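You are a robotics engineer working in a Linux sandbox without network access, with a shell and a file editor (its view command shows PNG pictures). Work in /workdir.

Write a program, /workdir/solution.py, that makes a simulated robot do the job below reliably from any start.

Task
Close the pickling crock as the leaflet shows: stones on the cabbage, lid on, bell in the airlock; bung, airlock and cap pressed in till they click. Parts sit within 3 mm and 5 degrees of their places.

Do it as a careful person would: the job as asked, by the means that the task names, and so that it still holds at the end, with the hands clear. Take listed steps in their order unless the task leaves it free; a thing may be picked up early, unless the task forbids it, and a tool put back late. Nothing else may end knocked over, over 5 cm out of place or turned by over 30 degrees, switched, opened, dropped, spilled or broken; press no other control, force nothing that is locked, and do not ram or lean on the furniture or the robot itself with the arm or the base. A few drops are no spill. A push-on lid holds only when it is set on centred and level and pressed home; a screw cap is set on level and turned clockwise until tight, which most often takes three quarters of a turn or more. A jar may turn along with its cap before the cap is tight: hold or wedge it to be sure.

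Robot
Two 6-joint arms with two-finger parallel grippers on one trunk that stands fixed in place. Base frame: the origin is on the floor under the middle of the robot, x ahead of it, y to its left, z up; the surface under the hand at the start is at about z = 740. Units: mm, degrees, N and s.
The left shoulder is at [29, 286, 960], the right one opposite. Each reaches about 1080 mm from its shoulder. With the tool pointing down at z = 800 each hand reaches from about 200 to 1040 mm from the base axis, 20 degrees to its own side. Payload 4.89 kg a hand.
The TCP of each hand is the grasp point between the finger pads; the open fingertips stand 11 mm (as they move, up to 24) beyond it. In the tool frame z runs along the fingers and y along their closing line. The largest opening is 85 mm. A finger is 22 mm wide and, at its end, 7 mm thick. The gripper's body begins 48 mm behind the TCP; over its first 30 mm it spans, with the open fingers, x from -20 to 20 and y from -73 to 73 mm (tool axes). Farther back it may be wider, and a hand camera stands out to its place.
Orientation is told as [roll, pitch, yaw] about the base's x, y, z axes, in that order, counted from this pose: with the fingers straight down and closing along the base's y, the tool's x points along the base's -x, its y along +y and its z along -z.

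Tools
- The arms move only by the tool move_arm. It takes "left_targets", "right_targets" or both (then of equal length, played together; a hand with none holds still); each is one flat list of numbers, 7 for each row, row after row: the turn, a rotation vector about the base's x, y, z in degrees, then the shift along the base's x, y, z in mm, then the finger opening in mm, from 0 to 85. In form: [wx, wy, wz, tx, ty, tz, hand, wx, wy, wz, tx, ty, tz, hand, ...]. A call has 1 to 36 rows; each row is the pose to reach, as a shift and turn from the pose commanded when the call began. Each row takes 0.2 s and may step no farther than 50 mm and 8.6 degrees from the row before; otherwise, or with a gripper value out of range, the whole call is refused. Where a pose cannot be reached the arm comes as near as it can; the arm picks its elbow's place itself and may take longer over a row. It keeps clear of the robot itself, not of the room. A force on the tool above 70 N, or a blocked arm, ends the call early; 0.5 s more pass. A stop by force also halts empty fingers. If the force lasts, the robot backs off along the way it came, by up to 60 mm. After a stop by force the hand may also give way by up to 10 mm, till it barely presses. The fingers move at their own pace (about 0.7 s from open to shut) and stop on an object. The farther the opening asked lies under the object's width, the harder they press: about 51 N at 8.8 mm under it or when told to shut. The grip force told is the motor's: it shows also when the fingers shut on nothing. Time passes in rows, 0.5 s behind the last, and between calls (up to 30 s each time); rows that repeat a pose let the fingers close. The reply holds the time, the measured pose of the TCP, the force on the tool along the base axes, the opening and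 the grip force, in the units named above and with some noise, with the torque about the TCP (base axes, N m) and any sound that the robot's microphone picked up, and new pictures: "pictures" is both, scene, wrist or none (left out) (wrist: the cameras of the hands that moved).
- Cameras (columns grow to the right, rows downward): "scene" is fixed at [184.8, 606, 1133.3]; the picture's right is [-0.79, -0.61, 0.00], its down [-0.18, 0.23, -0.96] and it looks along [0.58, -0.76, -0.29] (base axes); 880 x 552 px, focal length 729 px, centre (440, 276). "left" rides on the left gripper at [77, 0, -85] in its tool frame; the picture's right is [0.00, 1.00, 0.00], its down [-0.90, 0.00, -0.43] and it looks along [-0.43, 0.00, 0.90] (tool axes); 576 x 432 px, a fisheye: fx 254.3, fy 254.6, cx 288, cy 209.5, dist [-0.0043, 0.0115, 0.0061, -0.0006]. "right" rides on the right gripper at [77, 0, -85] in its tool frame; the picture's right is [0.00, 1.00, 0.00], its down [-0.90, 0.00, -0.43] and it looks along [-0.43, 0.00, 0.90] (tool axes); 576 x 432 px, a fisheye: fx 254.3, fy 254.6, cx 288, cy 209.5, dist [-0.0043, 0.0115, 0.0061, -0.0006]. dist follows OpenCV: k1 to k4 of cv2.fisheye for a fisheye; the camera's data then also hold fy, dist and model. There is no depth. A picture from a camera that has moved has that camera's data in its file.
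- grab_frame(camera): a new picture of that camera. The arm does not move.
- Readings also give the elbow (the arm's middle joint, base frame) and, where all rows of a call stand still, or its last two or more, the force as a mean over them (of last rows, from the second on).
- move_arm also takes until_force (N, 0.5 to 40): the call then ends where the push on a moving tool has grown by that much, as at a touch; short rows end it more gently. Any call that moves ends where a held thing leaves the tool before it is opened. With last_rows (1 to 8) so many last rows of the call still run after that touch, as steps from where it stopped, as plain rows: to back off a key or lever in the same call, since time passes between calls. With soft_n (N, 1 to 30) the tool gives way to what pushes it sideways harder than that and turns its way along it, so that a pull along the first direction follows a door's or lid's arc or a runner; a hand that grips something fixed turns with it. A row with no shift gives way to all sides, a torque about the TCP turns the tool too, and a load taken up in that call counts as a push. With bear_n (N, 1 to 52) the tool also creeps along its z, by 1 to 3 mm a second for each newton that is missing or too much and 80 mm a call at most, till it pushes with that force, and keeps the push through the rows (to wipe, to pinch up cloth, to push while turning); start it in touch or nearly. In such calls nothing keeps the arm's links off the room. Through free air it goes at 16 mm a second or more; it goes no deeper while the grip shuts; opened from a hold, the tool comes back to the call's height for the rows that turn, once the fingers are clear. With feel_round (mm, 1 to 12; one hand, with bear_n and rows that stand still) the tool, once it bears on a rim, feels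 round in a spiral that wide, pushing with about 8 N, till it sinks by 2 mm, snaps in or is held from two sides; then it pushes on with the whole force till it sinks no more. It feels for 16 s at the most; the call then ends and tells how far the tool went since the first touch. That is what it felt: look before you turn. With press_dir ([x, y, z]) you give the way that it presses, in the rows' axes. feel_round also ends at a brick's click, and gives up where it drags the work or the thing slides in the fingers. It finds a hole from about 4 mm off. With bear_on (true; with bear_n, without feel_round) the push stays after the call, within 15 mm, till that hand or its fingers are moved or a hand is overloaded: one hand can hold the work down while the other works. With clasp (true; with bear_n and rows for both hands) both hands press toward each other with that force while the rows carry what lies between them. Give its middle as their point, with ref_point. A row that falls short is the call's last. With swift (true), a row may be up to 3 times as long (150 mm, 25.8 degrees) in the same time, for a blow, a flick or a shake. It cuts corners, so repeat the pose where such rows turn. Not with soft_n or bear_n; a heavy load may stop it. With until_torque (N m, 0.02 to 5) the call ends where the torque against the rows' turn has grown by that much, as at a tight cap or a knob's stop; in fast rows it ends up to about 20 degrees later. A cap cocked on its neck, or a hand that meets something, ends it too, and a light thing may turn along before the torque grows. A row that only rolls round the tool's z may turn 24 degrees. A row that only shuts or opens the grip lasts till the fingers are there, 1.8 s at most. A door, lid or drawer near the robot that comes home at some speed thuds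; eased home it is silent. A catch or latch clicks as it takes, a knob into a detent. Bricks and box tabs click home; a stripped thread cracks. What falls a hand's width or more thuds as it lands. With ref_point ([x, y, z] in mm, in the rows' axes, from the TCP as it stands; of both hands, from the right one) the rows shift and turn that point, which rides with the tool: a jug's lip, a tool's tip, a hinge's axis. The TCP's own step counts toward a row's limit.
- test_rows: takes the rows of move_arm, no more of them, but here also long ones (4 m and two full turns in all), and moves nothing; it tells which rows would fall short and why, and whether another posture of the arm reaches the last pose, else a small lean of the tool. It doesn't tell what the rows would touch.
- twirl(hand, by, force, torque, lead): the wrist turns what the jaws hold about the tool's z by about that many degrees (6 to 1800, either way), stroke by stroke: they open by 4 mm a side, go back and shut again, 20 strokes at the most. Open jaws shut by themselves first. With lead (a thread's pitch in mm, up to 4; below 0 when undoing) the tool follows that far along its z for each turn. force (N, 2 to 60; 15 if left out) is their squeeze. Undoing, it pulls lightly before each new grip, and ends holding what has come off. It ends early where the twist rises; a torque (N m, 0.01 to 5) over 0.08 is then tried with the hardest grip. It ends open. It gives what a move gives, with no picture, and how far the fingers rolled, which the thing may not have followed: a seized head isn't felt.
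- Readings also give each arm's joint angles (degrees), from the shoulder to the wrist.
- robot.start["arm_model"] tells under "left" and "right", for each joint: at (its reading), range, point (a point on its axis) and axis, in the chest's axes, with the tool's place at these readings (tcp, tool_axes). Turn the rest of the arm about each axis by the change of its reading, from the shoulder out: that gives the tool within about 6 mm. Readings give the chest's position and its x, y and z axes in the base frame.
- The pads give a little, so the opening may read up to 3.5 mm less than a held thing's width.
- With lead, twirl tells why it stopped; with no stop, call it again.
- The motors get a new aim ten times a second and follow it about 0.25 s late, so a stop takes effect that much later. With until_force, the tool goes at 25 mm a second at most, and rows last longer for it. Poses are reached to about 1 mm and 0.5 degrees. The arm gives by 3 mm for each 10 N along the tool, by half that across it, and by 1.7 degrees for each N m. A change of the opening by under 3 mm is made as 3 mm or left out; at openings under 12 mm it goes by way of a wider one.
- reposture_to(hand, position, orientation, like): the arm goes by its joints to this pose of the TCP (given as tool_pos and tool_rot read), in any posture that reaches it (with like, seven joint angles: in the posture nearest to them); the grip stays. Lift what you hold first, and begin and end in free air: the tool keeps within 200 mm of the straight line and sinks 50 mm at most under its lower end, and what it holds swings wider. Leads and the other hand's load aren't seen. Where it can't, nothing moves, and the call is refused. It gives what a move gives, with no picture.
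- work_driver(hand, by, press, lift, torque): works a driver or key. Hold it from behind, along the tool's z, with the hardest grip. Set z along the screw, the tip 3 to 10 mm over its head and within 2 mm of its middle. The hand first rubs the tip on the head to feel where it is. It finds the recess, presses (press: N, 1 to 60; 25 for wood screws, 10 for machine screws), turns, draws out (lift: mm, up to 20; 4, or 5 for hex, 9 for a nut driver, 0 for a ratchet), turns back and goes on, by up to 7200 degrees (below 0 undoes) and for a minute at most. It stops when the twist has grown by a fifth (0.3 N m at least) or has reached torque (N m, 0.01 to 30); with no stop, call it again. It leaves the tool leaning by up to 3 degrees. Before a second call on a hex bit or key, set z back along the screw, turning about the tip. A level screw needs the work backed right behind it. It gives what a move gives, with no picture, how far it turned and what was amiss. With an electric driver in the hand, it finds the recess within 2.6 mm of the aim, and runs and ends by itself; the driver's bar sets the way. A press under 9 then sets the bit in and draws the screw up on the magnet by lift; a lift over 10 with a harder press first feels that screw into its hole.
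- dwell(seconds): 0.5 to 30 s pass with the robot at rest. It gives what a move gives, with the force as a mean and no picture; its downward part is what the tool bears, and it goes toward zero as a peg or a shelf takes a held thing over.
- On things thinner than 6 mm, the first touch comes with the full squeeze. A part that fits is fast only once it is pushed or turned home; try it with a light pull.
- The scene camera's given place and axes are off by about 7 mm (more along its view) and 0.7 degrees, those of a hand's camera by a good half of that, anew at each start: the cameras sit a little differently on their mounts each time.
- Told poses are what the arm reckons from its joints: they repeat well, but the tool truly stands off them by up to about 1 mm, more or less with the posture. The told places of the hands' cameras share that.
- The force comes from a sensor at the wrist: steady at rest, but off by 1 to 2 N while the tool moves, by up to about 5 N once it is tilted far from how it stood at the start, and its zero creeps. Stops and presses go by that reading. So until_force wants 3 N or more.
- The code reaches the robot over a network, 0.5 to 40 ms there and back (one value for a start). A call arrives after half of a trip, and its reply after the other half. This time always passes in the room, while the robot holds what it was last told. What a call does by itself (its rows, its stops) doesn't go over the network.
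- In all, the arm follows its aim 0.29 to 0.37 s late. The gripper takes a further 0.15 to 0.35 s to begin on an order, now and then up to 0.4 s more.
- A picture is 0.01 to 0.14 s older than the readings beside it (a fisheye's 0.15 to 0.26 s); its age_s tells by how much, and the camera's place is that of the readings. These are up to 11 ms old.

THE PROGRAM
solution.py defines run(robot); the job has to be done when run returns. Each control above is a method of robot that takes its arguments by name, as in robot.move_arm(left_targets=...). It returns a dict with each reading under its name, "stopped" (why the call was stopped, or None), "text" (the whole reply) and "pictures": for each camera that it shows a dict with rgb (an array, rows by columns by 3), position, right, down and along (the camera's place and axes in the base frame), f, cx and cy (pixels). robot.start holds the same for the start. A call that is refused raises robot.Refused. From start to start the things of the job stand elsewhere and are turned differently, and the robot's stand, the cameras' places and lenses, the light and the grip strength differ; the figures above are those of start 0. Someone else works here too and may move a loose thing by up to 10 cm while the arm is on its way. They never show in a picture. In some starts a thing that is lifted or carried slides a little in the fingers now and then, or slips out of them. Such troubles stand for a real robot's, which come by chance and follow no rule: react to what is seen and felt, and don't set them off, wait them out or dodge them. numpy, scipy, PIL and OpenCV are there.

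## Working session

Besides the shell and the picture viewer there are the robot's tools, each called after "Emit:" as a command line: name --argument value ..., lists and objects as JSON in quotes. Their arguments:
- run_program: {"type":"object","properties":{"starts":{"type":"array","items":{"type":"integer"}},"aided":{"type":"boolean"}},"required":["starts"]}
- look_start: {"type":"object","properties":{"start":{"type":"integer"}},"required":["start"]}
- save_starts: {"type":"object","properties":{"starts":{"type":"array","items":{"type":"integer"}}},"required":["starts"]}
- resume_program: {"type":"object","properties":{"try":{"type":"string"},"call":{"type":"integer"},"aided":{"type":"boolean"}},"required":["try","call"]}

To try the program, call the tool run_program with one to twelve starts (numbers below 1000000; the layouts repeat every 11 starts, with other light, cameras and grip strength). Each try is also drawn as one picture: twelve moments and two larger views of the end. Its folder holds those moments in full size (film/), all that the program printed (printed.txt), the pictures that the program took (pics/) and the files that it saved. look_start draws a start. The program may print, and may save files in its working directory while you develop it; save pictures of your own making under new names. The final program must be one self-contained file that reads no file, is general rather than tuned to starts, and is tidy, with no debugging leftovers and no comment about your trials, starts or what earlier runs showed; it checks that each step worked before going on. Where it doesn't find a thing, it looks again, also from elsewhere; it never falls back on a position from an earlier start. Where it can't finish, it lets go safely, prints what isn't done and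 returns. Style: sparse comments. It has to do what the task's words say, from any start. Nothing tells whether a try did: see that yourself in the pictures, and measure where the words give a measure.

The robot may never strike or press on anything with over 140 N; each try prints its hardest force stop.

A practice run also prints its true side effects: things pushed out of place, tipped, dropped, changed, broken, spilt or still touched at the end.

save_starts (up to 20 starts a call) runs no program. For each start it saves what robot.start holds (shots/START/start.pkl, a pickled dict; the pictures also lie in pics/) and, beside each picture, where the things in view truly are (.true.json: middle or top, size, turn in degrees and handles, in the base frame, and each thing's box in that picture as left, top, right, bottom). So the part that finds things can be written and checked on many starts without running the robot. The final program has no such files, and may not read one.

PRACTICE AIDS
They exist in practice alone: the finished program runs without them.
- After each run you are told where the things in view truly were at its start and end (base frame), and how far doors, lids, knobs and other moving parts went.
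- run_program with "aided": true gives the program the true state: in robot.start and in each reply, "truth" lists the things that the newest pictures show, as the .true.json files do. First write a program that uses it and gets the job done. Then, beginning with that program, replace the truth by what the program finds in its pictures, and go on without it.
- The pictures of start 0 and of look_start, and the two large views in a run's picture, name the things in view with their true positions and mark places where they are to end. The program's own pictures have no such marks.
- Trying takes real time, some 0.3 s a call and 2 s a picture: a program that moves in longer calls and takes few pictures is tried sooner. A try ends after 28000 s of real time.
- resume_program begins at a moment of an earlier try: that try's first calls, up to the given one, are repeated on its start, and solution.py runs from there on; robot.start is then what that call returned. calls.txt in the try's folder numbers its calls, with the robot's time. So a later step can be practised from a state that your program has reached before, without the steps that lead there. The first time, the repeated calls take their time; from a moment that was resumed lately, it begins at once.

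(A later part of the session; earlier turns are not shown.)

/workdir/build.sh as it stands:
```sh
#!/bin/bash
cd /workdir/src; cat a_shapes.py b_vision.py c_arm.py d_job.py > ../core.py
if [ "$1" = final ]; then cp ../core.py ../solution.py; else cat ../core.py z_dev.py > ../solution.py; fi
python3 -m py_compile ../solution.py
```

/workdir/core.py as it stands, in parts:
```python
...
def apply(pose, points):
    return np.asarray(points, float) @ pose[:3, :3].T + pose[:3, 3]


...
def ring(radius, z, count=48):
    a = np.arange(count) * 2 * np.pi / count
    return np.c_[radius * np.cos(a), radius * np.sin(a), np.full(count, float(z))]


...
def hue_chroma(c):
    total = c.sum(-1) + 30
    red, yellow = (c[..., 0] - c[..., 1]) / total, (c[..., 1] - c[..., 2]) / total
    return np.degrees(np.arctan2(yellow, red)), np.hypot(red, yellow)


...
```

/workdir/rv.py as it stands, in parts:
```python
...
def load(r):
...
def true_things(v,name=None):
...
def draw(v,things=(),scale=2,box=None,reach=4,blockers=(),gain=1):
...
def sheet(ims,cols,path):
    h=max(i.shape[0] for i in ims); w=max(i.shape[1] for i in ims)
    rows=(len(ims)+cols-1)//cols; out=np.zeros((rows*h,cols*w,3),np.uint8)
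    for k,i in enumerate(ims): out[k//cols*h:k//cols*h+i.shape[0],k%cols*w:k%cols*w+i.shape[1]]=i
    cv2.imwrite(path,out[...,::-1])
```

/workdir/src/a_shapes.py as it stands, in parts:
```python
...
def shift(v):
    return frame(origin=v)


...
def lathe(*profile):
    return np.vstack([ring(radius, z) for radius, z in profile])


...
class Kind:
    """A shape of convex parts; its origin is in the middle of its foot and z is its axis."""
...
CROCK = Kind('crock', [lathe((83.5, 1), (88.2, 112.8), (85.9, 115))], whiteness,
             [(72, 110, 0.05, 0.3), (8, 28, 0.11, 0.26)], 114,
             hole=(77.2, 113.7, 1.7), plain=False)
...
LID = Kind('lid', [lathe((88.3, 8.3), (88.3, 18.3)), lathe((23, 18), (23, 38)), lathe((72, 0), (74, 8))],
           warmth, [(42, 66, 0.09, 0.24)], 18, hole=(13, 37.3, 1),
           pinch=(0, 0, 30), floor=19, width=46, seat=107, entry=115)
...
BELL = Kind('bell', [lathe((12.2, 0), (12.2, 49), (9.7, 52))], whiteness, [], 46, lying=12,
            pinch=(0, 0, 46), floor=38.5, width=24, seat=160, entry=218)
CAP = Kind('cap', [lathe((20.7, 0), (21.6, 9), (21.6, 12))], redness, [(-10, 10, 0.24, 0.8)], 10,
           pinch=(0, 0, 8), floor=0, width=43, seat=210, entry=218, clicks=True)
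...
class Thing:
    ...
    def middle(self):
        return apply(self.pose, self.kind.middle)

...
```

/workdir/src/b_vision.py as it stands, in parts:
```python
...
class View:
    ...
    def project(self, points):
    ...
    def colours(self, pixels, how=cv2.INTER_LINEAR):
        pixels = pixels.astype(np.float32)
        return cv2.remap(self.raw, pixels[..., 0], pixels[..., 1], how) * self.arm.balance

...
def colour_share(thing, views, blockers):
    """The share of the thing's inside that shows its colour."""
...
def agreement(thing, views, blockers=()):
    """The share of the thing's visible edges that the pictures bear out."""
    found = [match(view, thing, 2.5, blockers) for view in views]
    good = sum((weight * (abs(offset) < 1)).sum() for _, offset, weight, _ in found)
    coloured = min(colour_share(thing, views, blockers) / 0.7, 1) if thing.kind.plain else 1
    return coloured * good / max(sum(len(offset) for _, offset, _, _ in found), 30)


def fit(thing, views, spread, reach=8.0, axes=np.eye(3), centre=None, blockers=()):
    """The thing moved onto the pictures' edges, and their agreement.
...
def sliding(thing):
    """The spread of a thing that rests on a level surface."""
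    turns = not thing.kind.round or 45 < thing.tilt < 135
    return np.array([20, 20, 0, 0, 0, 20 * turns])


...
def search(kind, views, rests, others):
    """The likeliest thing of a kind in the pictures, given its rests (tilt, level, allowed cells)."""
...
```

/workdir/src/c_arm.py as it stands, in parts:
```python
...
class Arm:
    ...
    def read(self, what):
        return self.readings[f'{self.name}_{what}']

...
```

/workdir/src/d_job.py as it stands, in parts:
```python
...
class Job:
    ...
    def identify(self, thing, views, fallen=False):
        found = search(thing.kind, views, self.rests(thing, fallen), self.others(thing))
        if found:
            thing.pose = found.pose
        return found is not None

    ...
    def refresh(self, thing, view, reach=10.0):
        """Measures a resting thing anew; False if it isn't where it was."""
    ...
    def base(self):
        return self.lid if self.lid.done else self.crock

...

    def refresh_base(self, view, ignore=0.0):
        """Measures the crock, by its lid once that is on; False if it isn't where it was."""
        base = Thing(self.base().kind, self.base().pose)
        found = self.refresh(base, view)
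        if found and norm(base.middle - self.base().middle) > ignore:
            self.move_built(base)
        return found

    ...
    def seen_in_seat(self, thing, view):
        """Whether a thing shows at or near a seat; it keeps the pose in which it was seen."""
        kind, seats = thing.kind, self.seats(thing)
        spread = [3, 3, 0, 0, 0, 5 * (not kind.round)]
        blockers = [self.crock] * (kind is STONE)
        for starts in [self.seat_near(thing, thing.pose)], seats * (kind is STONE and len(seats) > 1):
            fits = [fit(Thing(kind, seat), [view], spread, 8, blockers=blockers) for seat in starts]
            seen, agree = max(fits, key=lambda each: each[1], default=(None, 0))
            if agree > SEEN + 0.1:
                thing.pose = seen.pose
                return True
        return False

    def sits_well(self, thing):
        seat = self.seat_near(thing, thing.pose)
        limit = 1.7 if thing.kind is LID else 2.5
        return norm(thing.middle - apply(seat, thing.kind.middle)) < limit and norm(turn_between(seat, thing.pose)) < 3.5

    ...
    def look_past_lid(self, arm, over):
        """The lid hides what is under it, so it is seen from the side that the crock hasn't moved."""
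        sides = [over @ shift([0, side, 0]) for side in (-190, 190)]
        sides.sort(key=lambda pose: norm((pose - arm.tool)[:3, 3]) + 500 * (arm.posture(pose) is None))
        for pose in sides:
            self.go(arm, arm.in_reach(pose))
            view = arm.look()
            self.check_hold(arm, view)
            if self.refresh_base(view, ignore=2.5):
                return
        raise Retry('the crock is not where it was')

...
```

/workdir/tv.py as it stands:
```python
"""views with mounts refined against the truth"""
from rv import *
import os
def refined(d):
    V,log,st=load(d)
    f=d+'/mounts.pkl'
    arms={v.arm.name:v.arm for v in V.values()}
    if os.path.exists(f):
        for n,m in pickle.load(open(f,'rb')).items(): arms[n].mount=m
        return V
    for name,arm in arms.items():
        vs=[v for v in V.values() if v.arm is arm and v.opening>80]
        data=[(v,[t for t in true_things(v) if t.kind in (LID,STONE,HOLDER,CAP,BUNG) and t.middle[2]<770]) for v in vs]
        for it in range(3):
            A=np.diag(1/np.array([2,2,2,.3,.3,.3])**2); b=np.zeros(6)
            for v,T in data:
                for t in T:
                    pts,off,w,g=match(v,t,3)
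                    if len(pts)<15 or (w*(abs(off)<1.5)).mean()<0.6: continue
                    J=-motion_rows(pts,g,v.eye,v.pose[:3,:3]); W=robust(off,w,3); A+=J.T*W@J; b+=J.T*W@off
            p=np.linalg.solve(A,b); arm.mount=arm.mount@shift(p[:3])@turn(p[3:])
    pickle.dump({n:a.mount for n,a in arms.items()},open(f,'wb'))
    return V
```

View /workdir/v/a.png

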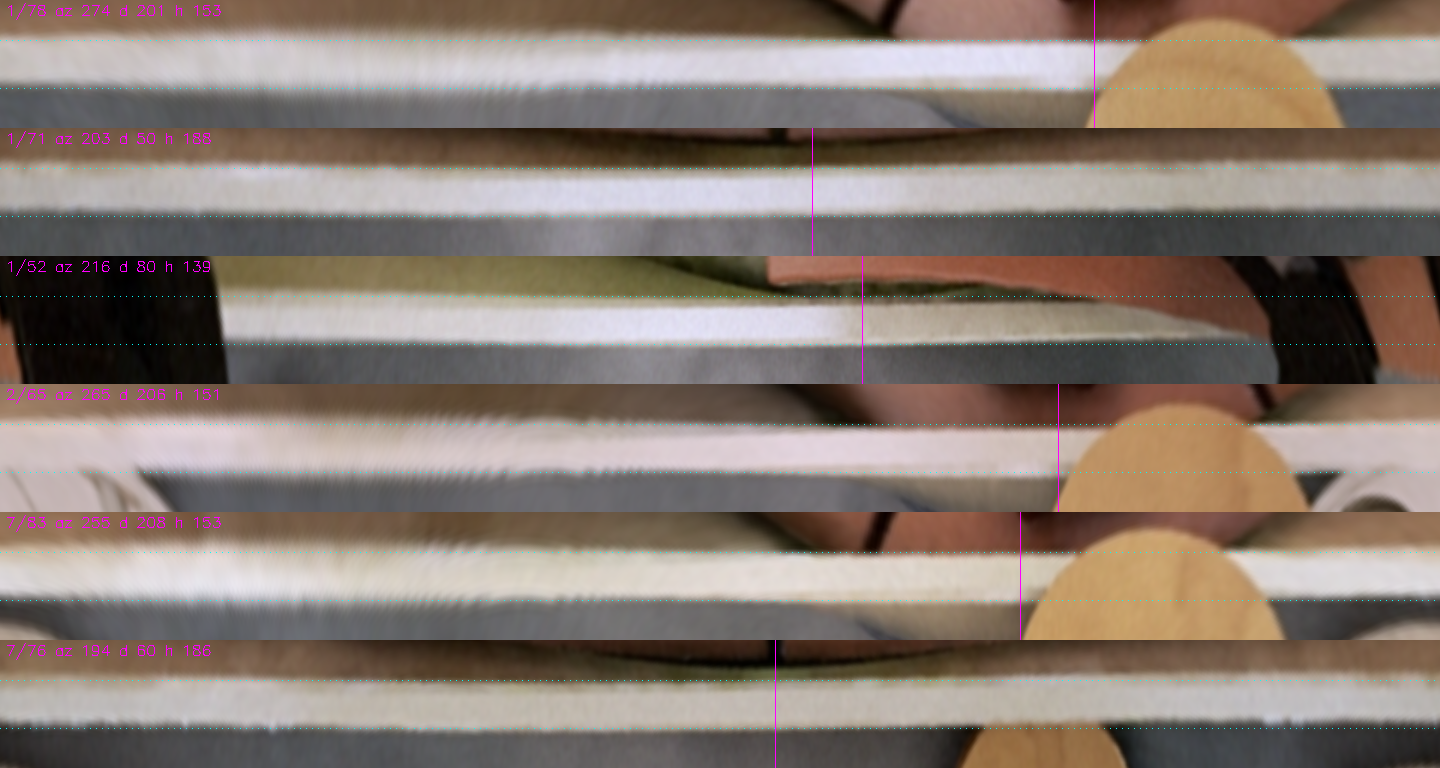

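```bash
cd /workdir; cat > v3.py <<'EOF'
from tv import *
ims=[]
for s in (3,4,5,6,8,9,10):
    d='runs/012_start%d'%s; V=refined(d); L=open(d+'/log.txt').read().split('\n')
    for key in ('seen_in_seat True airlock','seen_in_seat .* bell'):
        n=[int(l.split()[0]) for l in L if re.search(key,l)][0]; v=V[n]
        a=true_things(v,'airlock')[0]; c=v.project(apply(a.pose,[0,0,65])[None])[0].astype(int)
        ims.append(draw(v,true_things(v,'bell') if 'bell' in key and s%2 else [],3,(c[0]-55,c[1]-65,c[0]+55,c[1]+55),3))
sheet(ims,6,'v/a.png')
EOF
python3 v3.py
```

```text
(no output)
```

View /workdir/v/a.png

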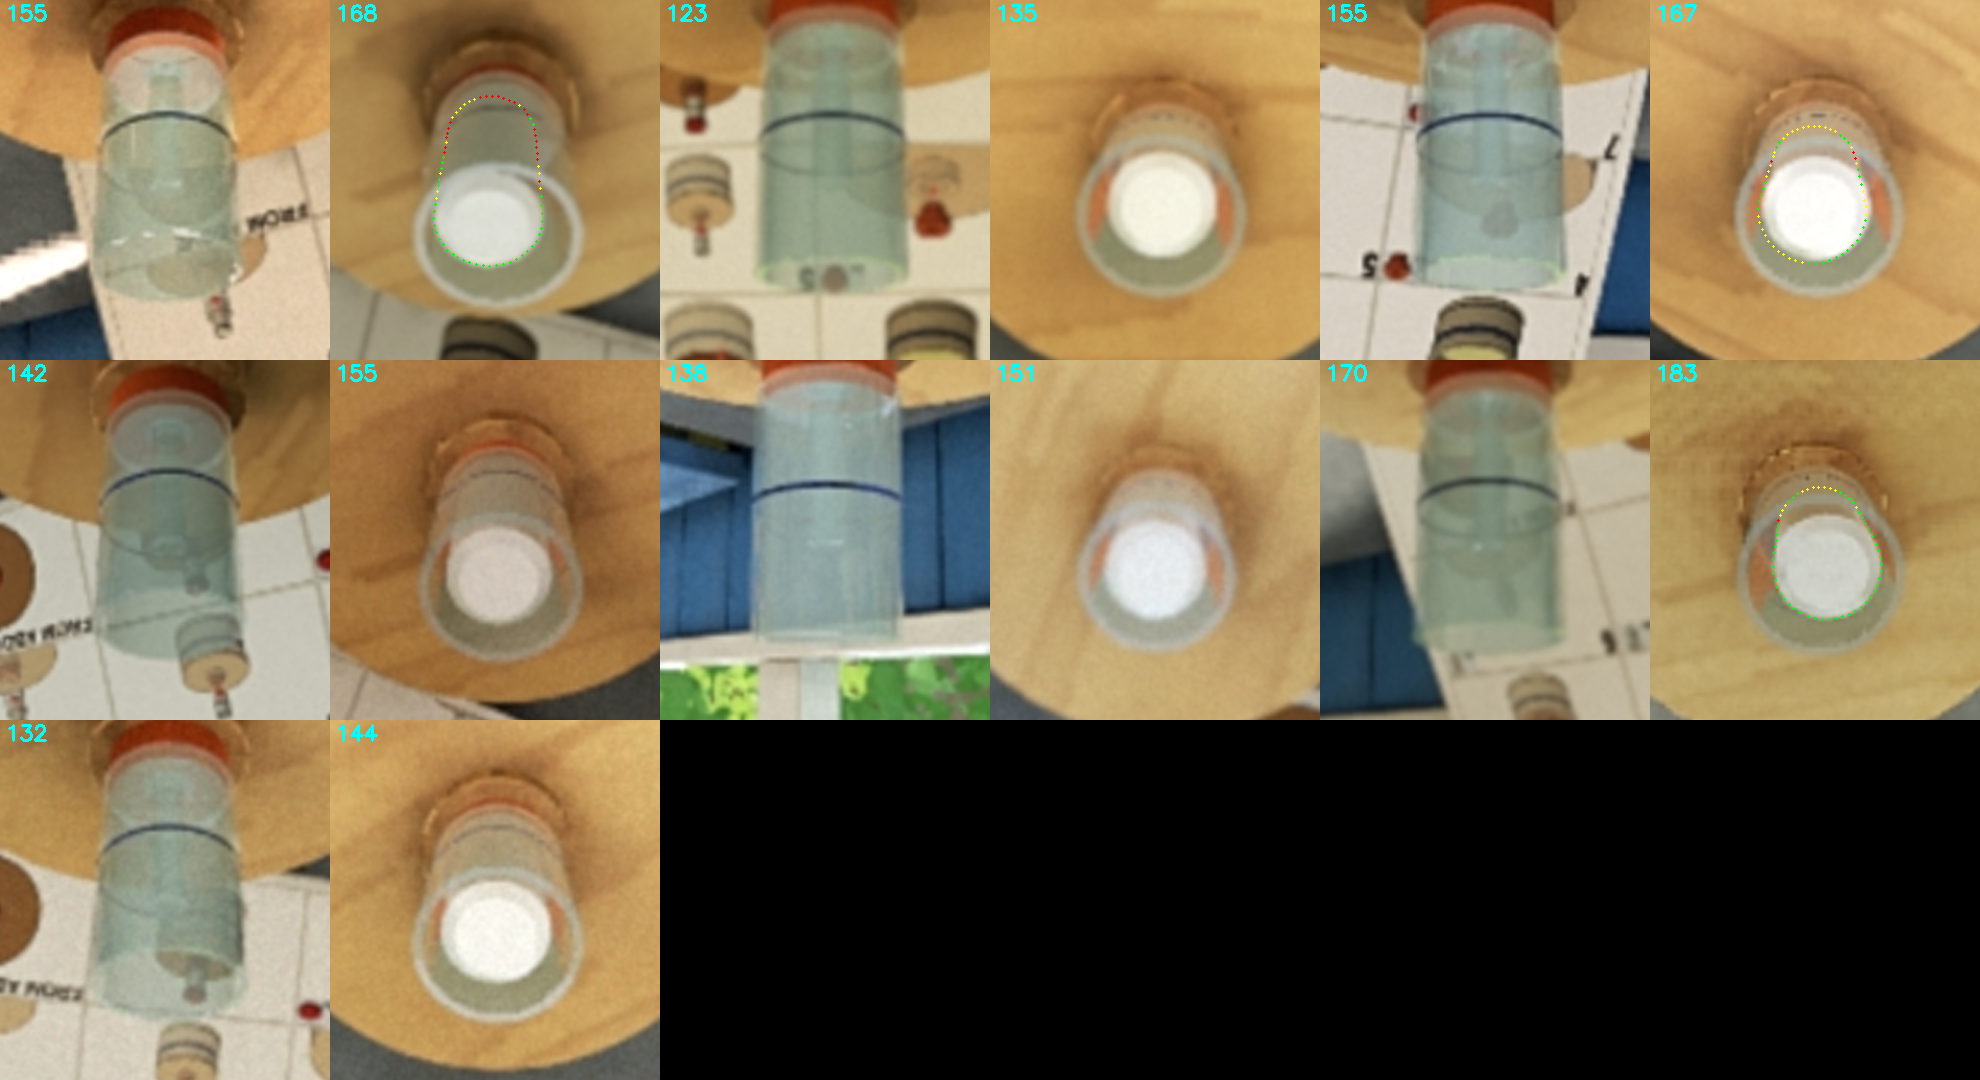

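```bash
cd /workdir; python3 - <<'EOF'
p='src/a_shapes.py'; s=open(p).read()
s=s.replace('''CAP = Kind('cap',''','''BELL_TOP = Kind('bell', [lathe((12.2, 48), (9.7, 52))], whiteness, [], 52)
CAP = Kind('cap',''')
open(p,'w').write(s)
p='src/d_job.py'; s=open(p).read()
s=s.replace('''            fits = [fit(Thing(kind, seat), [view], spread, 8, blockers=blockers) for seat in starts]''','''            fits = [fit(Thing(BELL_TOP if kind is BELL else kind, seat), [view], spread, 8, blockers=blockers) for seat in starts]''')
s=s.replace("limit = 1.7 if thing.kind is LID else 2.5","limit = 3.5 if thing.kind in (LID, BELL) else 2.5")
s=s.replace('''            if self.refresh_base(view, ignore=2.5):
                return
''','''            crock = Thing(CROCK, self.crock.pose)
            if self.refresh(crock, view) and norm(crock.middle - self.crock.middle) < 7:
                return
''')
s=s.replace('''    def refresh_base(self, view, ignore=0.0):''','''    def refresh_base(self, view):''')
s=s.replace('''        if found and norm(base.middle - self.base().middle) > ignore:
''','''        if found:
''')
open(p,'w').write(s)
EOF
./build.sh; cat > t4.py <<'EOF'
from tv import *
for s in (3,4,5,6,8,9,10):
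    d='runs/012_start%d'%s; V,_,_=load(d); L=open(d+'/log.txt').read().split('\n')
    n=[int(l.split()[0]) for l in L if re.search('seen_in_seat .* bell',l)][0]; v=V[n]
    a=true_things(v,'airlock')[0]; lid=true_things(v,'lid')[0]; b=true_things(v,'bell')[0]
    fa,qa=fit(a,[v],[3,3,0,0,0,0],6); fl,ql=fit(lid,[v],sliding(lid),6)
    fb,qb=fit(Thing(BELL_TOP,shift(np.r_[a.middle[:2],900])),[v],[3,3,0,0,0,0],8)
    print(s,'true',(b.middle-a.middle)[:2].round(1),'vs airlock',(fb.middle-fa.middle)[:2].round(1),'vs lid',(fb.middle-fl.middle)[:2].round(1),'q',np.round([qa,ql,qb],2),end=' | hover: ')
    n=[int(l.split()[0]) for l in L if re.search('check_hold bell',l)][0]; v=V[n]; b=true_things(v,'bell')[0]
    fa,qa=fit(a,[v],[3,3,0,0,0,0],6,blockers=[b]); fl,ql=fit(lid,[v],sliding(lid),6,blockers=[b]); fb,qb=fit(b,[v],[1,1,.3,.3,.3,0],5)
    print((fa.middle-a.middle)[:2].round(1),(fl.middle-lid.middle)[:2].round(1),(fb.middle-b.middle)[:2].round(1),np.round([qa,ql,qb],2))
EOF
python3 t4.py
```

```text
3 true [ 1. -2.] vs airlock [ 1.6 -1.6] vs lid [ 1.8 -1.3] q [0.9  0.74 0.84] | hover: [ 0.4 -0.7] [-0.3 -1. ] [ 0.6 -0.3] [0.93 0.67 0.66]
4 true [0. 1.] vs airlock [-0.3  0. ] vs lid [-0.4  0.3] q [0.98 0.8  1.  ] | hover: [0.2 0.6] [-0.   0.4] [-0.5  0.3] [0.96 0.77 0.69]
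5 true [ 1. -1.] vs airlock [ 0.6 -0.5] vs lid [ 0.5 -0.6] q [1.   0.82 1.  ] | hover: [0.3 0.1] [0.  0.1] [0.1 0.7] [0.9  0.78 0.76]
6 true [0. 0.] vs airlock [ 1.  -0.1] vs lid [ 1. -0.] q [0.99 0.79 1.  ] | hover: [-0.6  0.7] [-1.   0.4] [ 0.2 -0.3] [0.91 0.77 0.69]
8 true [0. 0.] vs airlock [ 0.6 -0.5] vs lid [ 0.4 -0.5] q [1.   0.74 1.  ] | hover: [-0.1 -1.1] [-0.4 -1.1] [ 0.1 -0.3] [0.97 0.71 0.8 ]
9 true [0. 2.] vs airlock [0.1 1.7] vs lid [-0.1  1.9] q [1.   0.82 0.98] | hover: [0.9 0.7] [0.8 0.4] [0.4 1.3] [0.94 0.77 0.7 ]
10 true [ 0. -1.] vs airlock [ 0.6 -0.3] vs lid [ 0.7 -0.1] q [0.99 0.85 1.  ] | hover: [-0.6  0.6] [-1.   0.2] [0.  0.7] [0.9  0.79 0.73]
```

Emit:
run_program --starts '[11,12,13,14,15,16,17,18,19,20,21,22]' --aided true

```text
start 11: the program ran to its end; ended at 209 s after 128 calls; force stops 0; side effects: none; picture: runs/013_start11/film.png
truly, at the start (base frame, mm): pickling crock middle [823.0, -172.0, 797.0], turned -71.0 degrees; pickling stone middle [585.0, -150.0, 757.0], turned 52.0 degrees; pickling stone middle [811.0, 65.0, 757.0], turned 116.0 degrees; oak lid middle [799.0, -405.0, 759.0], turned -88.0 degrees; float bell middle [833.0, -558.0, 766.0], turned 20.0 degrees; bored bung middle [730.0, -610.0, 752.0], turned -159.0 degrees; airlock middle [694.0, 271.0, 758.0], turned 84.0 degrees; airlock cap middle [585.0, -426.0, 746.0], turned -94.0 degrees; airlock holder middle [790.0, 200.0, 754.0], turned -90.0 degrees
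truly, at the end (base frame, mm): pickling crock middle [823.0, -172.0, 797.0], turned -71.0 degrees; oak lid middle [823.0, -172.0, 866.0], turned -71.0 degrees; float bell middle [833.0, -558.0, 766.0], turned 20.0 degrees; bored bung middle [766.0, -483.0, 754.0], turned 21.0 degrees; airlock middle [694.0, 271.0, 758.0], turned 84.0 degrees; airlock cap middle [585.0, -426.0, 746.0], turned -94.0 degrees
 79 135.9    !! stopped in row 10 (right hand): the held thing left the tool; the commanded pose is now the measured one []
Trying again: the way was cut short: stopped in row 10 (right hand): the held thing left the tool; the commanded pose is now the measured one.
Stopped: no way to take the bung as it lies.
Not done: bung, airlock, bell, cap.

start 12: the program ran to its end; ended at 274 s after 164 calls; force stops 0; side effects: none; picture: runs/013_start12/film.png
truly, at the start (base frame, mm): pickling crock middle [545.0, -83.0, 797.0], turned -55.0 degrees; pickling stone middle [649.0, 189.0, 757.0], turned 100.0 degrees; pickling stone middle [863.0, -26.0, 757.0], turned 167.0 degrees; oak lid middle [804.0, -285.0, 759.0], turned 175.0 degrees; float bell middle [892.0, -118.0, 766.0], turned 81.0 degrees; bored bung middle [667.0, -320.0, 752.0], turned 177.0 degrees; airlock middle [878.0, 315.0, 758.0], turned 97.0 degrees; airlock cap middle [952.0, -449.0, 746.0], turned -131.0 degrees; airlock holder middle [790.0, 300.0, 754.0], turned -90.0 degrees
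truly, at the end (base frame, mm): pickling crock middle [545.0, -83.0, 797.0], turned -55.0 degrees; oak lid middle [544.0, -82.0, 866.0], turned -155.0 degrees; float bell middle [545.0, -82.0, 926.0], turned 99.0 degrees; bored bung middle [544.0, -82.0, 884.0], turned -156.0 degrees; airlock middle [544.0, -82.0, 916.0], turned 150.0 degrees; airlock cap middle [544.0, -82.0, 956.0], turned -85.0 degrees
The crock is closed.

start 13: the program ran to its end; ended at 304 s after 184 calls; force stops 0; side effects: none; picture: runs/013_start13/film.png
truly, at the start (base frame, mm): pickling crock middle [818.0, -131.0, 797.0], turned -4.0 degrees; pickling stone middle [766.0, 195.0, 757.0], turned 180.0 degrees; pickling stone middle [937.0, 268.0, 757.0], turned -86.0 degrees; oak lid middle [768.0, -402.0, 759.0], turned 90.0 degrees; float bell middle [502.0, -274.0, 766.0], turned -122.0 degrees; bored bung middle [558.0, -330.0, 752.0], turned -141.0 degrees; airlock middle [754.0, 63.0, 758.0], turned -90.0 degrees; airlock cap middle [674.0, -242.0, 746.0], turned 146.0 degrees; airlock holder middle [790.0, 300.0, 754.0], turned -90.0 degrees
truly, at the end (base frame, mm): pickling crock middle [818.0, -131.0, 797.0], turned -4.0 degrees; oak lid middle [817.0, -132.0, 866.0], turned 125.0 degrees; bored bung middle [817.0, -132.0, 884.0], turned -133.0 degrees; airlock middle [817.0, -132.0, 916.0], turned 141.0 degrees; airlock cap middle [817.0, -132.0, 956.0], turned 146.0 degrees
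The crock is closed.

start 14: the program ran to its end; ended at 324 s after 218 calls; force stops 0; side effects: none; picture: runs/013_start14/film.png
truly, at the start (base frame, mm): pickling crock middle [878.0, -140.0, 797.0], turned 97.0 degrees; pickling stone middle [582.0, -25.0, 757.0], turned 122.0 degrees; pickling stone middle [815.0, 51.0, 757.0], turned 16.0 degrees; oak lid middle [873.0, -377.0, 759.0], turned -68.0 degrees; float bell middle [689.0, -234.0, 766.0], turned 30.0 degrees; bored bung middle [717.0, -322.0, 752.0], turned -107.0 degrees; airlock middle [857.0, 176.0, 758.0], turned 1.0 degrees; airlock cap middle [978.0, -563.0, 746.0], turned 112.0 degrees
truly, at the end (base frame, mm): pickling crock middle [878.0, -140.0, 797.0], turned 97.0 degrees; oak lid middle [878.0, -140.0, 866.0], turned -53.0 degrees; float bell middle [689.0, -234.0, 766.0], turned 30.0 degrees; bored bung middle [717.0, -322.0, 752.0], turned -107.0 degrees; airlock middle [857.0, 176.0, 758.0], turned 1.0 degrees; airlock cap middle [978.0, -563.0, 746.0], turned 112.0 degrees
Trying again: the lid is not in its place.
Stopped: the crock was not found.
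Not done: lid, bung, airlock, bell, cap.

start 15: the program ran to its end; ended at 271 s after 163 calls; force stops 0; side effects: none; picture: runs/013_start15/film.png
truly, at the start (base frame, mm): pickling crock middle [837.0, -228.0, 797.0], turned -17.0 degrees; pickling stone middle [666.0, -35.0, 757.0], turned -14.0 degrees; pickling stone middle [904.0, -22.0, 757.0], turned 24.0 degrees; oak lid middle [669.0, -562.0, 759.0], turned 62.0 degrees; float bell middle [675.0, -392.0, 766.0], turned 154.0 degrees; bored bung middle [646.0, -297.0, 752.0], turned -145.0 degrees; airlock middle [707.0, 106.0, 758.0], turned 171.0 degrees; airlock cap middle [954.0, -425.0, 746.0], turned 136.0 degrees
truly, at the end (base frame, mm): pickling crock middle [837.0, -228.0, 797.0], turned -17.0 degrees; pickling stone middle [837.0, -190.0, 825.0], turned 0.0 degrees; pickling stone middle [837.0, -265.0, 825.0], turned -179.0 degrees; oak lid middle [837.0, -228.0, 866.0], turned 92.0 degrees; float bell middle [837.0, -228.0, 926.0], turned 172.0 degrees; bored bung middle [837.0, -228.0, 884.0], turned -147.0 degrees; airlock middle [837.0, -228.0, 916.0], turned 180.0 degrees; airlock cap middle [837.0, -228.0, 956.0], turned 151.0 degrees
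The crock is closed.

start 16: the program ran to its end; ended at 268 s after 175 calls; force stops 0; side effects: none; picture: runs/013_start16/film.png
truly, at the start (base frame, mm): pickling crock middle [794.0, -172.0, 797.0], turned -90.0 degrees; pickling stone middle [696.0, 120.0, 757.0], turned 96.0 degrees; pickling stone middle [832.0, 42.0, 757.0], turned 125.0 degrees; oak lid middle [789.0, -406.0, 759.0], turned 60.0 degrees; float bell middle [626.0, -128.0, 766.0], turned 48.0 degrees; bored bung middle [602.0, -502.0, 752.0], turned -58.0 degrees; airlock middle [541.0, -135.0, 758.0], turned 34.0 degrees; airlock cap middle [892.0, -591.0, 746.0], turned 63.0 degrees; airlock holder middle [790.0, 200.0, 754.0], turned -90.0 degrees
truly, at the end (base frame, mm): pickling crock middle [794.0, -172.0, 797.0], turned -90.0 degrees; pickling stone middle [760.0, -188.0, 825.0], turned 120.0 degrees; oak lid middle [794.0, -172.0, 866.0], turned 89.0 degrees; float bell middle [794.0, -172.0, 926.0], turned 45.0 degrees; bored bung middle [794.0, -172.0, 884.0], turned -29.0 degrees; airlock middle [794.0, -172.0, 916.0], turned -165.0 degrees; airlock cap middle [794.0, -172.0, 956.0], turned 93.0 degrees
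The crock is closed.

start 17: the program ran to its end; ended at 288 s after 172 calls; force stops 0; side effects: none; picture: runs/013_start17/film.png
truly, at the start (base frame, mm): pickling crock middle [827.0, -86.0, 797.0], turned -177.0 degrees; pickling stone middle [589.0, 36.0, 757.0], turned -173.0 degrees; pickling stone middle [845.0, 112.0, 757.0], turned -152.0 degrees; oak lid middle [783.0, -322.0, 759.0], turned -65.0 degrees; float bell middle [695.0, -173.0, 766.0], turned -95.0 degrees; bored bung middle [695.0, -115.0, 752.0], turned -97.0 degrees; airlock middle [899.0, 241.0, 758.0], turned -38.0 degrees; airlock cap middle [662.0, -524.0, 746.0], turned -7.0 degrees; airlock holder middle [790.0, 250.0, 754.0], turned -90.0 degrees
truly, at the end (base frame, mm): pickling crock middle [827.0, -86.0, 797.0], turned -177.0 degrees; oak lid middle [827.0, -85.0, 866.0], turned -50.0 degrees; float bell middle [827.0, -85.0, 926.0], turned -81.0 degrees; bored bung middle [827.0, -85.0, 884.0], turned -132.0 degrees; airlock middle [827.0, -85.0, 916.0], turned 139.0 degrees; airlock cap middle [827.0, -85.0, 956.0], turned 37.0 degrees
The crock is closed.

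start 18: the program ran to its end; ended at 308 s after 179 calls; force stops 0; side effects: none; picture: runs/013_start18/film.png
truly, at the start (base frame, mm): pickling crock middle [840.0, -97.0, 797.0], turned 86.0 degrees; pickling stone middle [898.0, 94.0, 757.0], turned 162.0 degrees; pickling stone middle [704.0, 121.0, 757.0], turned -104.0 degrees; oak lid middle [837.0, -298.0, 759.0], turned -89.0 degrees; float bell middle [707.0, -431.0, 766.0], turned 62.0 degrees; bored bung middle [639.0, -17.0, 752.0], turned 155.0 degrees; airlock middle [805.0, 399.0, 758.0], turned 163.0 degrees; airlock cap middle [778.0, -558.0, 746.0], turned 1.0 degrees; airlock holder middle [788.0, 285.0, 754.0], turned -114.0 degrees
truly, at the end (base frame, mm): pickling crock middle [840.0, -97.0, 797.0], turned 86.0 degrees; oak lid middle [840.0, -98.0, 866.0], turned -74.0 degrees; float bell middle [839.0, -97.0, 926.0], turned 95.0 degrees; bored bung middle [840.0, -98.0, 884.0], turned 158.0 degrees; airlock middle [840.0, -98.0, 916.0], turned 43.0 degrees; airlock cap middle [840.0, -98.0, 956.0], turned 45.0 degrees
 67 126.1    !! stopped in row 5 (right hand): the held thing left the tool; the commanded pose is now the measured one []
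Trying again: the way was cut short: stopped in row 5 (right hand): the held thing left the tool; the commanded pose is now the measured one.
The crock is closed.

start 19: the program ran to its end; ended at 311 s after 187 calls; force stops 0; side effects: none; picture: runs/013_start19/film.png
truly, at the start (base frame, mm): pickling crock middle [856.0, -311.0, 797.0], turned 0.0 degrees; pickling stone middle [664.0, 122.0, 757.0], turned 116.0 degrees; pickling stone middle [868.0, -50.0, 757.0], turned 102.0 degrees; oak lid middle [551.0, -290.0, 759.0], turned 161.0 degrees; float bell middle [778.0, 66.0, 766.0], turned 56.0 degrees; bored bung middle [589.0, -133.0, 752.0], turned 26.0 degrees; airlock middle [646.0, 285.0, 758.0], turned 124.0 degrees; airlock cap middle [881.0, -466.0, 746.0], turned 116.0 degrees; airlock holder middle [790.0, 300.0, 754.0], turned -90.0 degrees
truly, at the end (base frame, mm): pickling crock middle [856.0, -311.0, 797.0], turned 0.0 degrees; oak lid middle [855.0, -311.0, 866.0], turned 161.0 degrees; float bell middle [854.0, -310.0, 926.0], turned 37.0 degrees; bored bung middle [855.0, -311.0, 884.0], turned 10.0 degrees; airlock middle [855.0, -311.0, 916.0], turned 171.0 degrees; airlock cap middle [855.0, -311.0, 956.0], turned 42.0 degrees
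The crock is closed.

start 20: the program ran to its end; ended at 326 s after 192 calls; force stops 0; side effects: none; picture: runs/013_start20/film.png
truly, at the start (base frame, mm): pickling crock middle [792.0, -235.0, 797.0], turned -90.0 degrees; pickling stone middle [586.0, -145.0, 757.0], turned 163.0 degrees; pickling stone middle [965.0, 115.0, 757.0], turned -60.0 degrees; oak lid middle [783.0, -436.0, 759.0], turned -89.0 degrees; float bell middle [891.0, -593.0, 766.0], turned -4.0 degrees; bored bung middle [639.0, -246.0, 752.0], turned -14.0 degrees; airlock middle [774.0, 21.0, 758.0], turned 74.0 degrees; airlock cap middle [761.0, -720.0, 746.0], turned 174.0 degrees; airlock holder middle [790.0, 150.0, 754.0], turned -90.0 degrees
truly, at the end (base frame, mm): pickling crock middle [792.0, -235.0, 797.0], turned -90.0 degrees; oak lid middle [791.0, -235.0, 866.0], turned -74.0 degrees; float bell middle [790.0, -235.0, 926.0], turned 44.0 degrees; bored bung middle [791.0, -235.0, 884.0], turned -12.0 degrees; airlock middle [791.0, -235.0, 916.0], turned 150.0 degrees; airlock cap middle [791.0, -235.0, 956.0], turned -141.0 degrees
 38  71.7    !! stopped in row 4 (right hand): the held thing left the tool; the commanded pose is now the measured one []
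Trying again: the way was cut short: stopped in row 4 (right hand): the held thing left the tool; the commanded pose is now the measured one.
153 261.8    !! stopped in row 8 (right hand): the held thing left the tool; the commanded pose is now the measured one []
Trying again: the way was cut short: stopped in row 8 (right hand): the held thing left the tool; the commanded pose is now the measured one.
The crock is closed.

start 21: the program ran to its end; ended at 284 s after 165 calls; force stops 0; side effects: none; picture: runs/013_start21/film.png
truly, at the start (base frame, mm): pickling crock middle [822.0, -129.0, 797.0], turned -75.0 degrees; pickling stone middle [617.0, 87.0, 757.0], turned -98.0 degrees; pickling stone middle [758.0, 95.0, 757.0], turned -131.0 degrees; oak lid middle [895.0, -362.0, 759.0], turned 99.0 degrees; float bell middle [904.0, -527.0, 766.0], turned -11.0 degrees; bored bung middle [641.0, -101.0, 752.0], turned -60.0 degrees; airlock middle [886.0, 52.0, 758.0], turned 56.0 degrees; airlock cap middle [637.0, -395.0, 746.0], turned 173.0 degrees
truly, at the end (base frame, mm): pickling crock middle [822.0, -128.0, 797.0], turned -75.0 degrees; oak lid middle [821.0, -128.0, 866.0], turned 127.0 degrees; float bell middle [821.0, -126.0, 926.0], turned 16.0 degrees; bored bung middle [821.0, -128.0, 884.0], turned -59.0 degrees; airlock middle [821.0, -128.0, 916.0], turned -151.0 degrees; airlock cap middle [821.0, -128.0, 956.0], turned -157.0 degrees
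The crock is closed.

start 22: the program ran to its end; ended at 272 s after 164 calls; force stops 0; side effects: none; picture: runs/013_start22/film.png
truly, at the start (base frame, mm): pickling crock middle [823.0, -172.0, 797.0], turned -71.0 degrees; pickling stone middle [585.0, -150.0, 757.0], turned 52.0 degrees; pickling stone middle [811.0, 64.0, 757.0], turned 116.0 degrees; oak lid middle [799.0, -405.0, 759.0], turned -88.0 degrees; float bell middle [833.0, -558.0, 766.0], turned 20.0 degrees; bored bung middle [729.0, -610.0, 752.0], turned -159.0 degrees; airlock middle [695.0, 271.0, 758.0], turned 84.0 degrees; airlock cap middle [584.0, -426.0, 746.0], turned -94.0 degrees; airlock holder middle [790.0, 200.0, 754.0], turned -90.0 degrees
truly, at the end (base frame, mm): pickling crock middle [823.0, -172.0, 797.0], turned -71.0 degrees; oak lid middle [822.0, -172.0, 866.0], turned -71.0 degrees; float bell middle [821.0, -173.0, 926.0], turned 45.0 degrees; bored bung middle [822.0, -172.0, 884.0], turned -121.0 degrees; airlock middle [822.0, -172.0, 916.0], turned 150.0 degrees; airlock cap middle [822.0, -172.0, 956.0], turned -62.0 degrees
 82 138.1    !! stopped in row 11 (right hand): the held thing left the tool; the commanded pose is now the measured one []
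Trying again: the way was cut short: stopped in row 11 (right hand): the held thing left the tool; the commanded pose is now the measured one.
The crock is closed.
```

```bash
cd /workdir; cat > lg <<'EOF'
#!/bin/bash
# lg RUN PATTERN [before] [after]
grep -m1 -B${3:-3} -A${4:-10} -E "$2" runs/$1/log.txt | cut -c1-190 | sed 's/refresh True/r/; s/check_hold/ch/' | awk '{$1=$1};1'
EOF
chmod +x lg; ./lg 013_start14 "Trying again" 12 3; echo; ./lg 013_start11 "left the tool" 3 8; echo; ./lg 013_start22 "left the tool" 1 8; echo; ./lg 013_start20 "^153" 2 8; echo; ./lg 013_start18 "left the tool" 2 6; grep -h "inspect" runs/013*/log.txt | awk '{$1="";$2=""};1' | awk '{print}' | grep -v "off \[ *-\?0\.[0-9]* *-\?0\.[0-9]* " | wc -l; grep -h -A1 "seen_in_seat .* bell" runs/013*/log.txt | grep -v "^--" | cut -c11-120
```

```text
61 110.1 plan lid pick [0.0, -8.0, -12.0] right final cost 0.2 open 68 place [877.0, -139.0, 891.0] [-0.0, -8.0, 3.0]
63 111.7 r crock [877.0, -139.2, 797.0] t0.0 err [-1.0, 0.8, 0.0] T0 q[0.58]
63 111.7 plan lid pick [0.0, -8.0, -12.0] right final cost 0.2 open 68 place [877.0, -139.0, 891.0] [-0.0, -8.0, 3.0]
65 114.5 r lid [873.0, -376.1, 759.0] t0.0 err [-0.0, 0.9, 0.0] T0 q[0.54]
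68 117.7 r lid [872.9, -376.0, 759.0] t0.0 err [-0.1, 1.0, 0.0] T0 q[0.49]
69 119.7 pick w46.0 f56 F[-0.1 0.3 0.6]
71 122.0 ch lid [887.1, -327.9, 897.8] t0.7 err [-0.9, 0.1, 2.8] T0 q[0.4, 0.32] w46.0
71 122.0 r crock [878.6, -136.2, 797.0] t0.0 err [0.6, 3.8, 0.0] T0 q[0.59]
73 124.9 ch lid [876.7, -139.2, 882.1] t0.3 err [-0.3, 0.8, 3.1] T0 q[0.99, 0.92] w46.0
74 127.6 lower True F[ 0. -0.2 -2.4] foot-seat 2.6
78 131.8 seen_in_seat False lid [877.6, -139.4, 868.5] t0.3 err [-0.4, 0.6, 2.5] T0 q[0.5]
78 131.8 inspect False off [ 0.6 -0.2 2.5]
Trying again: the lid is not in its place.
80 133.4 refresh False crock [877.0, -139.2, 797.0] t0.0 err [-1.0, 0.8, 0.0] T0 q[0.13]
126 196.2 refresh False crock [877.0, -139.2, 797.0] t0.0 err [-1.0, 0.8, 0.0] T0 q[0.13]
172 258.6 refresh False crock [877.0, -139.2, 797.0] t0.0 err [-1.0, 0.8, 0.0] T0 q[0.13]

75 129.7 r bung [730.5, -609.3, 752.5] t0.0 err [0.5, 0.7, 0.5] T0 q[1.0]
77 131.5 r bung [730.5, -609.3, 752.5] t0.0 err [0.5, 0.7, 0.5] T0 q[0.99]
78 133.4 pick w23.1 f58 F[ 0. -0.4 2.8]
79 135.9 !! stopped in row 10 (right hand): the held thing left the tool; the commanded pose is now the measured one []
Trying again: the way was cut short: stopped in row 10 (right hand): the held thing left the tool; the commanded pose is now the measured one.
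82 140.4 r lid [822.7, -170.8, 866.0] t0.0 err [-0.3, 1.2, 0.0] T0 q[0.99]
82 140.4 seen_in_seat False bung [781.9, -367.1, 794.7] t0.4 err [15.9, 115.9, 40.7] T66 q[0.16]
86 145.8 identify False bung [781.9, -367.1, 794.7] t0.4 err [15.9, 115.9, 40.7] T66 q0.00
100 165.3 identify False bung [781.9, -367.1, 794.7] t0.4 err [15.9, 115.9, 40.7] T66 q0.00 (1.6s)
126 201.4 identify True bung [767.3, -481.1, 752.5] t180.0 err [1.3, 1.9, -1.5] T66 q0.63 (2.7s)
Stopped: no way to take the bung as it lies.
Not done: bung, airlock, bell, cap.

81 135.5 pick w23.5 f55 F[ 0. -0.2 2.4]
82 138.1 !! stopped in row 11 (right hand): the held thing left the tool; the commanded pose is now the measured one []
Trying again: the way was cut short: stopped in row 11 (right hand): the held thing left the tool; the commanded pose is now the measured one.
85 142.4 r lid [822.6, -172.7, 866.0] t0.0 err [0.6, -0.7, 0.0] T0 q[0.93]
85 142.4 seen_in_seat False bung [783.7, -357.7, 806.3] t0.2 err [13.7, 58.3, 54.3] T0 q[0.2]
89 147.8 identify True bung [770.1, -416.4, 752.5] t0.0 err [0.1, -0.4, 0.5] T0 q0.85
89 147.8 plan bung pick [-0.0, -0.0, -15.0] right final cost 0.0 open 56 place [823.0, -173.0, 910.0] [0.0, 0.0, 15.0]
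91 152.3 r bung [770.8, -415.9, 752.5] t0.0 err [0.8, 0.1, 0.5] T0 q[1.0]
93 154.2 r bung [771.3, -415.8, 752.5] t0.0 err [1.3, 0.2, 0.5] T0 q[1.0]
94 156.9 pick w23.5 f52 F[-0.4 -0.1 2.5]

150 256.7 r bell [891.6, -593.3, 766.0] t0.0 err [0.6, -0.3, 0.0] T0 q[0.97]
152 259.7 pick w23.9 f52 F[0.1 0.3 0.6]
153 261.8 !! stopped in row 8 (right hand): the held thing left the tool; the commanded pose is now the measured one []
Trying again: the way was cut short: stopped in row 8 (right hand): the held thing left the tool; the commanded pose is now the measured one.
156 266.6 r lid [789.9, -235.2, 866.0] t0.0 err [-1.1, -0.2, 0.0] T0 q[0.8]
156 266.6 seen_in_seat False bell [847.3, -435.1, 808.9] t0.2 err [-20.7, 38.9, 42.9] T0 q[0.17]
160 272.1 identify True bell [868.1, -475.4, 766.0] t0.0 err [0.1, -1.4, 0.0] T0 q1.00 (2.1s)
160 272.1 plan bell pick [-0.0, -0.0, -19.0] right final cost 0.0 open 46 place [790.0, -235.0, 982.0] [0.0, 0.0, 11.0]
162 277.6 r bell [868.6, -475.1, 766.0] t0.0 err [0.6, -1.1, 0.0] T0 q[1.0]
164 279.7 r bell [869.2, -475.0, 766.0] t0.0 err [1.2, -1.0, 0.0] T0 q[1.0]
165 281.6 pick w23.6 f52 F[0.3 0.5 0.3]

65 122.5 r stone [524.9, -82.9, 757.1] t0.4 err [0.9, 0.1, 0.1] T0 dyaw -1.0 q[0.94]
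66 124.6 pick w14.0 f49 F[-0.1 -0.2 0.8]
67 126.1 !! stopped in row 5 (right hand): the held thing left the tool; the commanded pose is now the measured one []
Trying again: the way was cut short: stopped in row 5 (right hand): the held thing left the tool; the commanded pose is now the measured one.
70 131.2 r crock [840.0, -97.4, 797.0] t0.0 err [-0.0, -0.4, 0.0] T0 q[1.0]
70 131.2 seen_in_seat True stone [846.8, -133.7, 824.7] t0.0 err [-1.2, 0.3, -0.3] T0 dyaw -0.1 q[0.89]
70 131.2 seen_in_seat False stone [597.4, -77.5, 801.5] t0.2 err [63.4, 4.5, 44.5] T0 dyaw -16.7 q[0.0]
74 136.8 identify True stone [534.4, -82.5, 756.7] t0.0 err [0.4, -0.5, -0.3] T0 dyaw -0.1 q0.96
74 136.8 plan stone pick [-0.0, 0.0, 88.0] right final cost 0.5 open 36 place [832.0, -66.0, 851.0] [0.0, -0.0, 15.0]
12
seen_in_seat True bell [545.1, -82.4, 926.0] t0.0 err [0.1, -0.4, -0.0] T0 q[0.78] 
inspect True off [ 1.3  0.  -0. ] 
seen_in_seat True bell [816.5, -131.8, 926.0] t0.0 err [-0.5, 0.2, 0.0] T0 q[1.0] 
inspect True off [-0.6  0.   0. ] 
seen_in_seat True bell [836.5, -227.0, 926.0] t0.0 err [-0.5, 1.0, 0.0] T0 q[1.0] 
inspect True off [0.4 0.2 0. ] 
seen_in_seat True bell [794.6, -171.9, 926.0] t0.0 err [0.6, 0.1, -0.0] T0 q[0.62] 
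inspect True off [-0.2  0.5 -0. ] 
seen_in_seat True bell [827.4, -85.1, 926.0] t0.0 err [0.4, -0.1, 0.0] T0 q[1.0] 
inspect True off [0.4 0.1 0. ] 
seen_in_seat True bell [839.2, -96.7, 926.0] t0.0 err [0.2, 0.3, -0.0] T0 q[1.0] 
inspect True off [-0.8  1.7 -0. ] 
seen_in_seat True bell [853.7, -309.7, 926.0] t0.0 err [-0.3, 0.3, 0.0] T0 q[0.94] 
inspect True off [-0.   0.8  0. ] 
seen_in_seat False bell [847.3, -435.1, 808.9] t0.2 err [-20.7, 38.9, 42.9] T0 q[0.17] 
identify True bell [868.1, -475.4, 766.0] t0.0 err [0.1, -1.4, 0.0] T0 q1.00 (2.1s)
seen_in_seat True bell [790.1, -235.5, 926.0] t0.0 err [0.1, -0.5, 0.0] T0 q[0.98] 
inspect True off [-0.5 -0.3  0. ] 
seen_in_seat True bell [821.4, -126.9, 926.0] t0.0 err [0.4, -0.9, 0.0] T0 q[1.0] 
inspect True off [1.  1.3 0. ] 
seen_in_seat True bell [822.3, -172.1, 926.0] t0.0 err [1.3, 0.9, 0.0] T0 q[1.0] 
inspect True off [ 0.2 -0.6  0. ] 
```

```bash
cd /workdir; cat > v4.py <<'EOF'
from rv import *
V,log,st=load('runs/013_start14')
ims=[]
for n in (63,65,71,78):
    v=V[n]; T=true_things(v,'lid' if n>63 else 'crock'); ims.append(draw(v,T,1.5 and 2))
    print(n,v.arm.balance,colour_share(T[0],[v],()),agreement(T[0],[v]))
    p=v.project(apply(T[0].pose,ring(55,18,12))); c=v.colours(p[None])[0]; print((c/v.arm.balance).round()[::3].tolist(),np.round(hue_chroma(c),2))
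sheet([cv2.resize(i,None,fx=0.6,fy=0.6,interpolation=cv2.INTER_AREA) for i in ims],2,'v/a.png')
EOF
python3 v4.py
```

```text
63 [1.0411537  0.96390676 0.99792194] 0.027777777777777776 0.5652173913043478
[[120.0, 79.0, 60.0], [88.0, 59.0, 44.0], [117.0, 74.0, 52.0], [146.0, 95.0, 67.0]] [[18.73 17.53 20.26 21.41 18.65 19.26 20.7  22.84 20.75 22.21 21.72 22.66]
 [ 0.18  0.17  0.16  0.17  0.16  0.18  0.2   0.21  0.22  0.19  0.22  0.19]]
65 [1.0411537  0.96390676 0.99792194] 1.0 0.464
[[141.0, 111.0, 65.0], [146.0, 111.0, 61.0], [195.0, 163.0, 99.0], [173.0, 134.0, 77.0]] [[45.98 49.89 46.97 45.6  46.11 49.23 51.14 50.08 46.3  45.6  48.83 44.87]
 [ 0.17  0.18  0.19  0.19  0.18  0.16  0.15  0.16  0.16  0.17  0.16  0.18]]
71 [1.0411537  0.96390676 0.99792194] 1.0 0.28012774082330555
[[64.0, 61.0, 54.0], [136.0, 106.0, 60.0], [181.0, 150.0, 91.0], [160.0, 120.0, 69.0]] [[2.910e+01 4.974e+01 4.806e+01 4.703e+01 4.149e+01 4.918e+01 5.037e+01
  5.052e+01 4.607e+01 4.267e+01 4.796e+01 4.668e+01]
 [4.000e-02 1.900e-01 1.800e-01 1.700e-01 1.100e-01 1.600e-01 1.500e-01
  1.600e-01 1.600e-01 1.800e-01 1.700e-01 1.900e-01]]
78 [1.0411537  0.96390676 0.99792194] 1.0 0.5136986301369864
[[159.0, 129.0, 74.0], [154.0, 122.0, 69.0], [183.0, 158.0, 100.0], [164.0, 129.0, 77.0]] [[50.13 50.91 48.11 48.15 50.26 51.84 54.15 52.03 48.48 45.47 52.37 48.28]
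 [ 0.17  0.17  0.18  0.17  0.16  0.14  0.14  0.14  0.15  0.17  0.15  0.17]]
```

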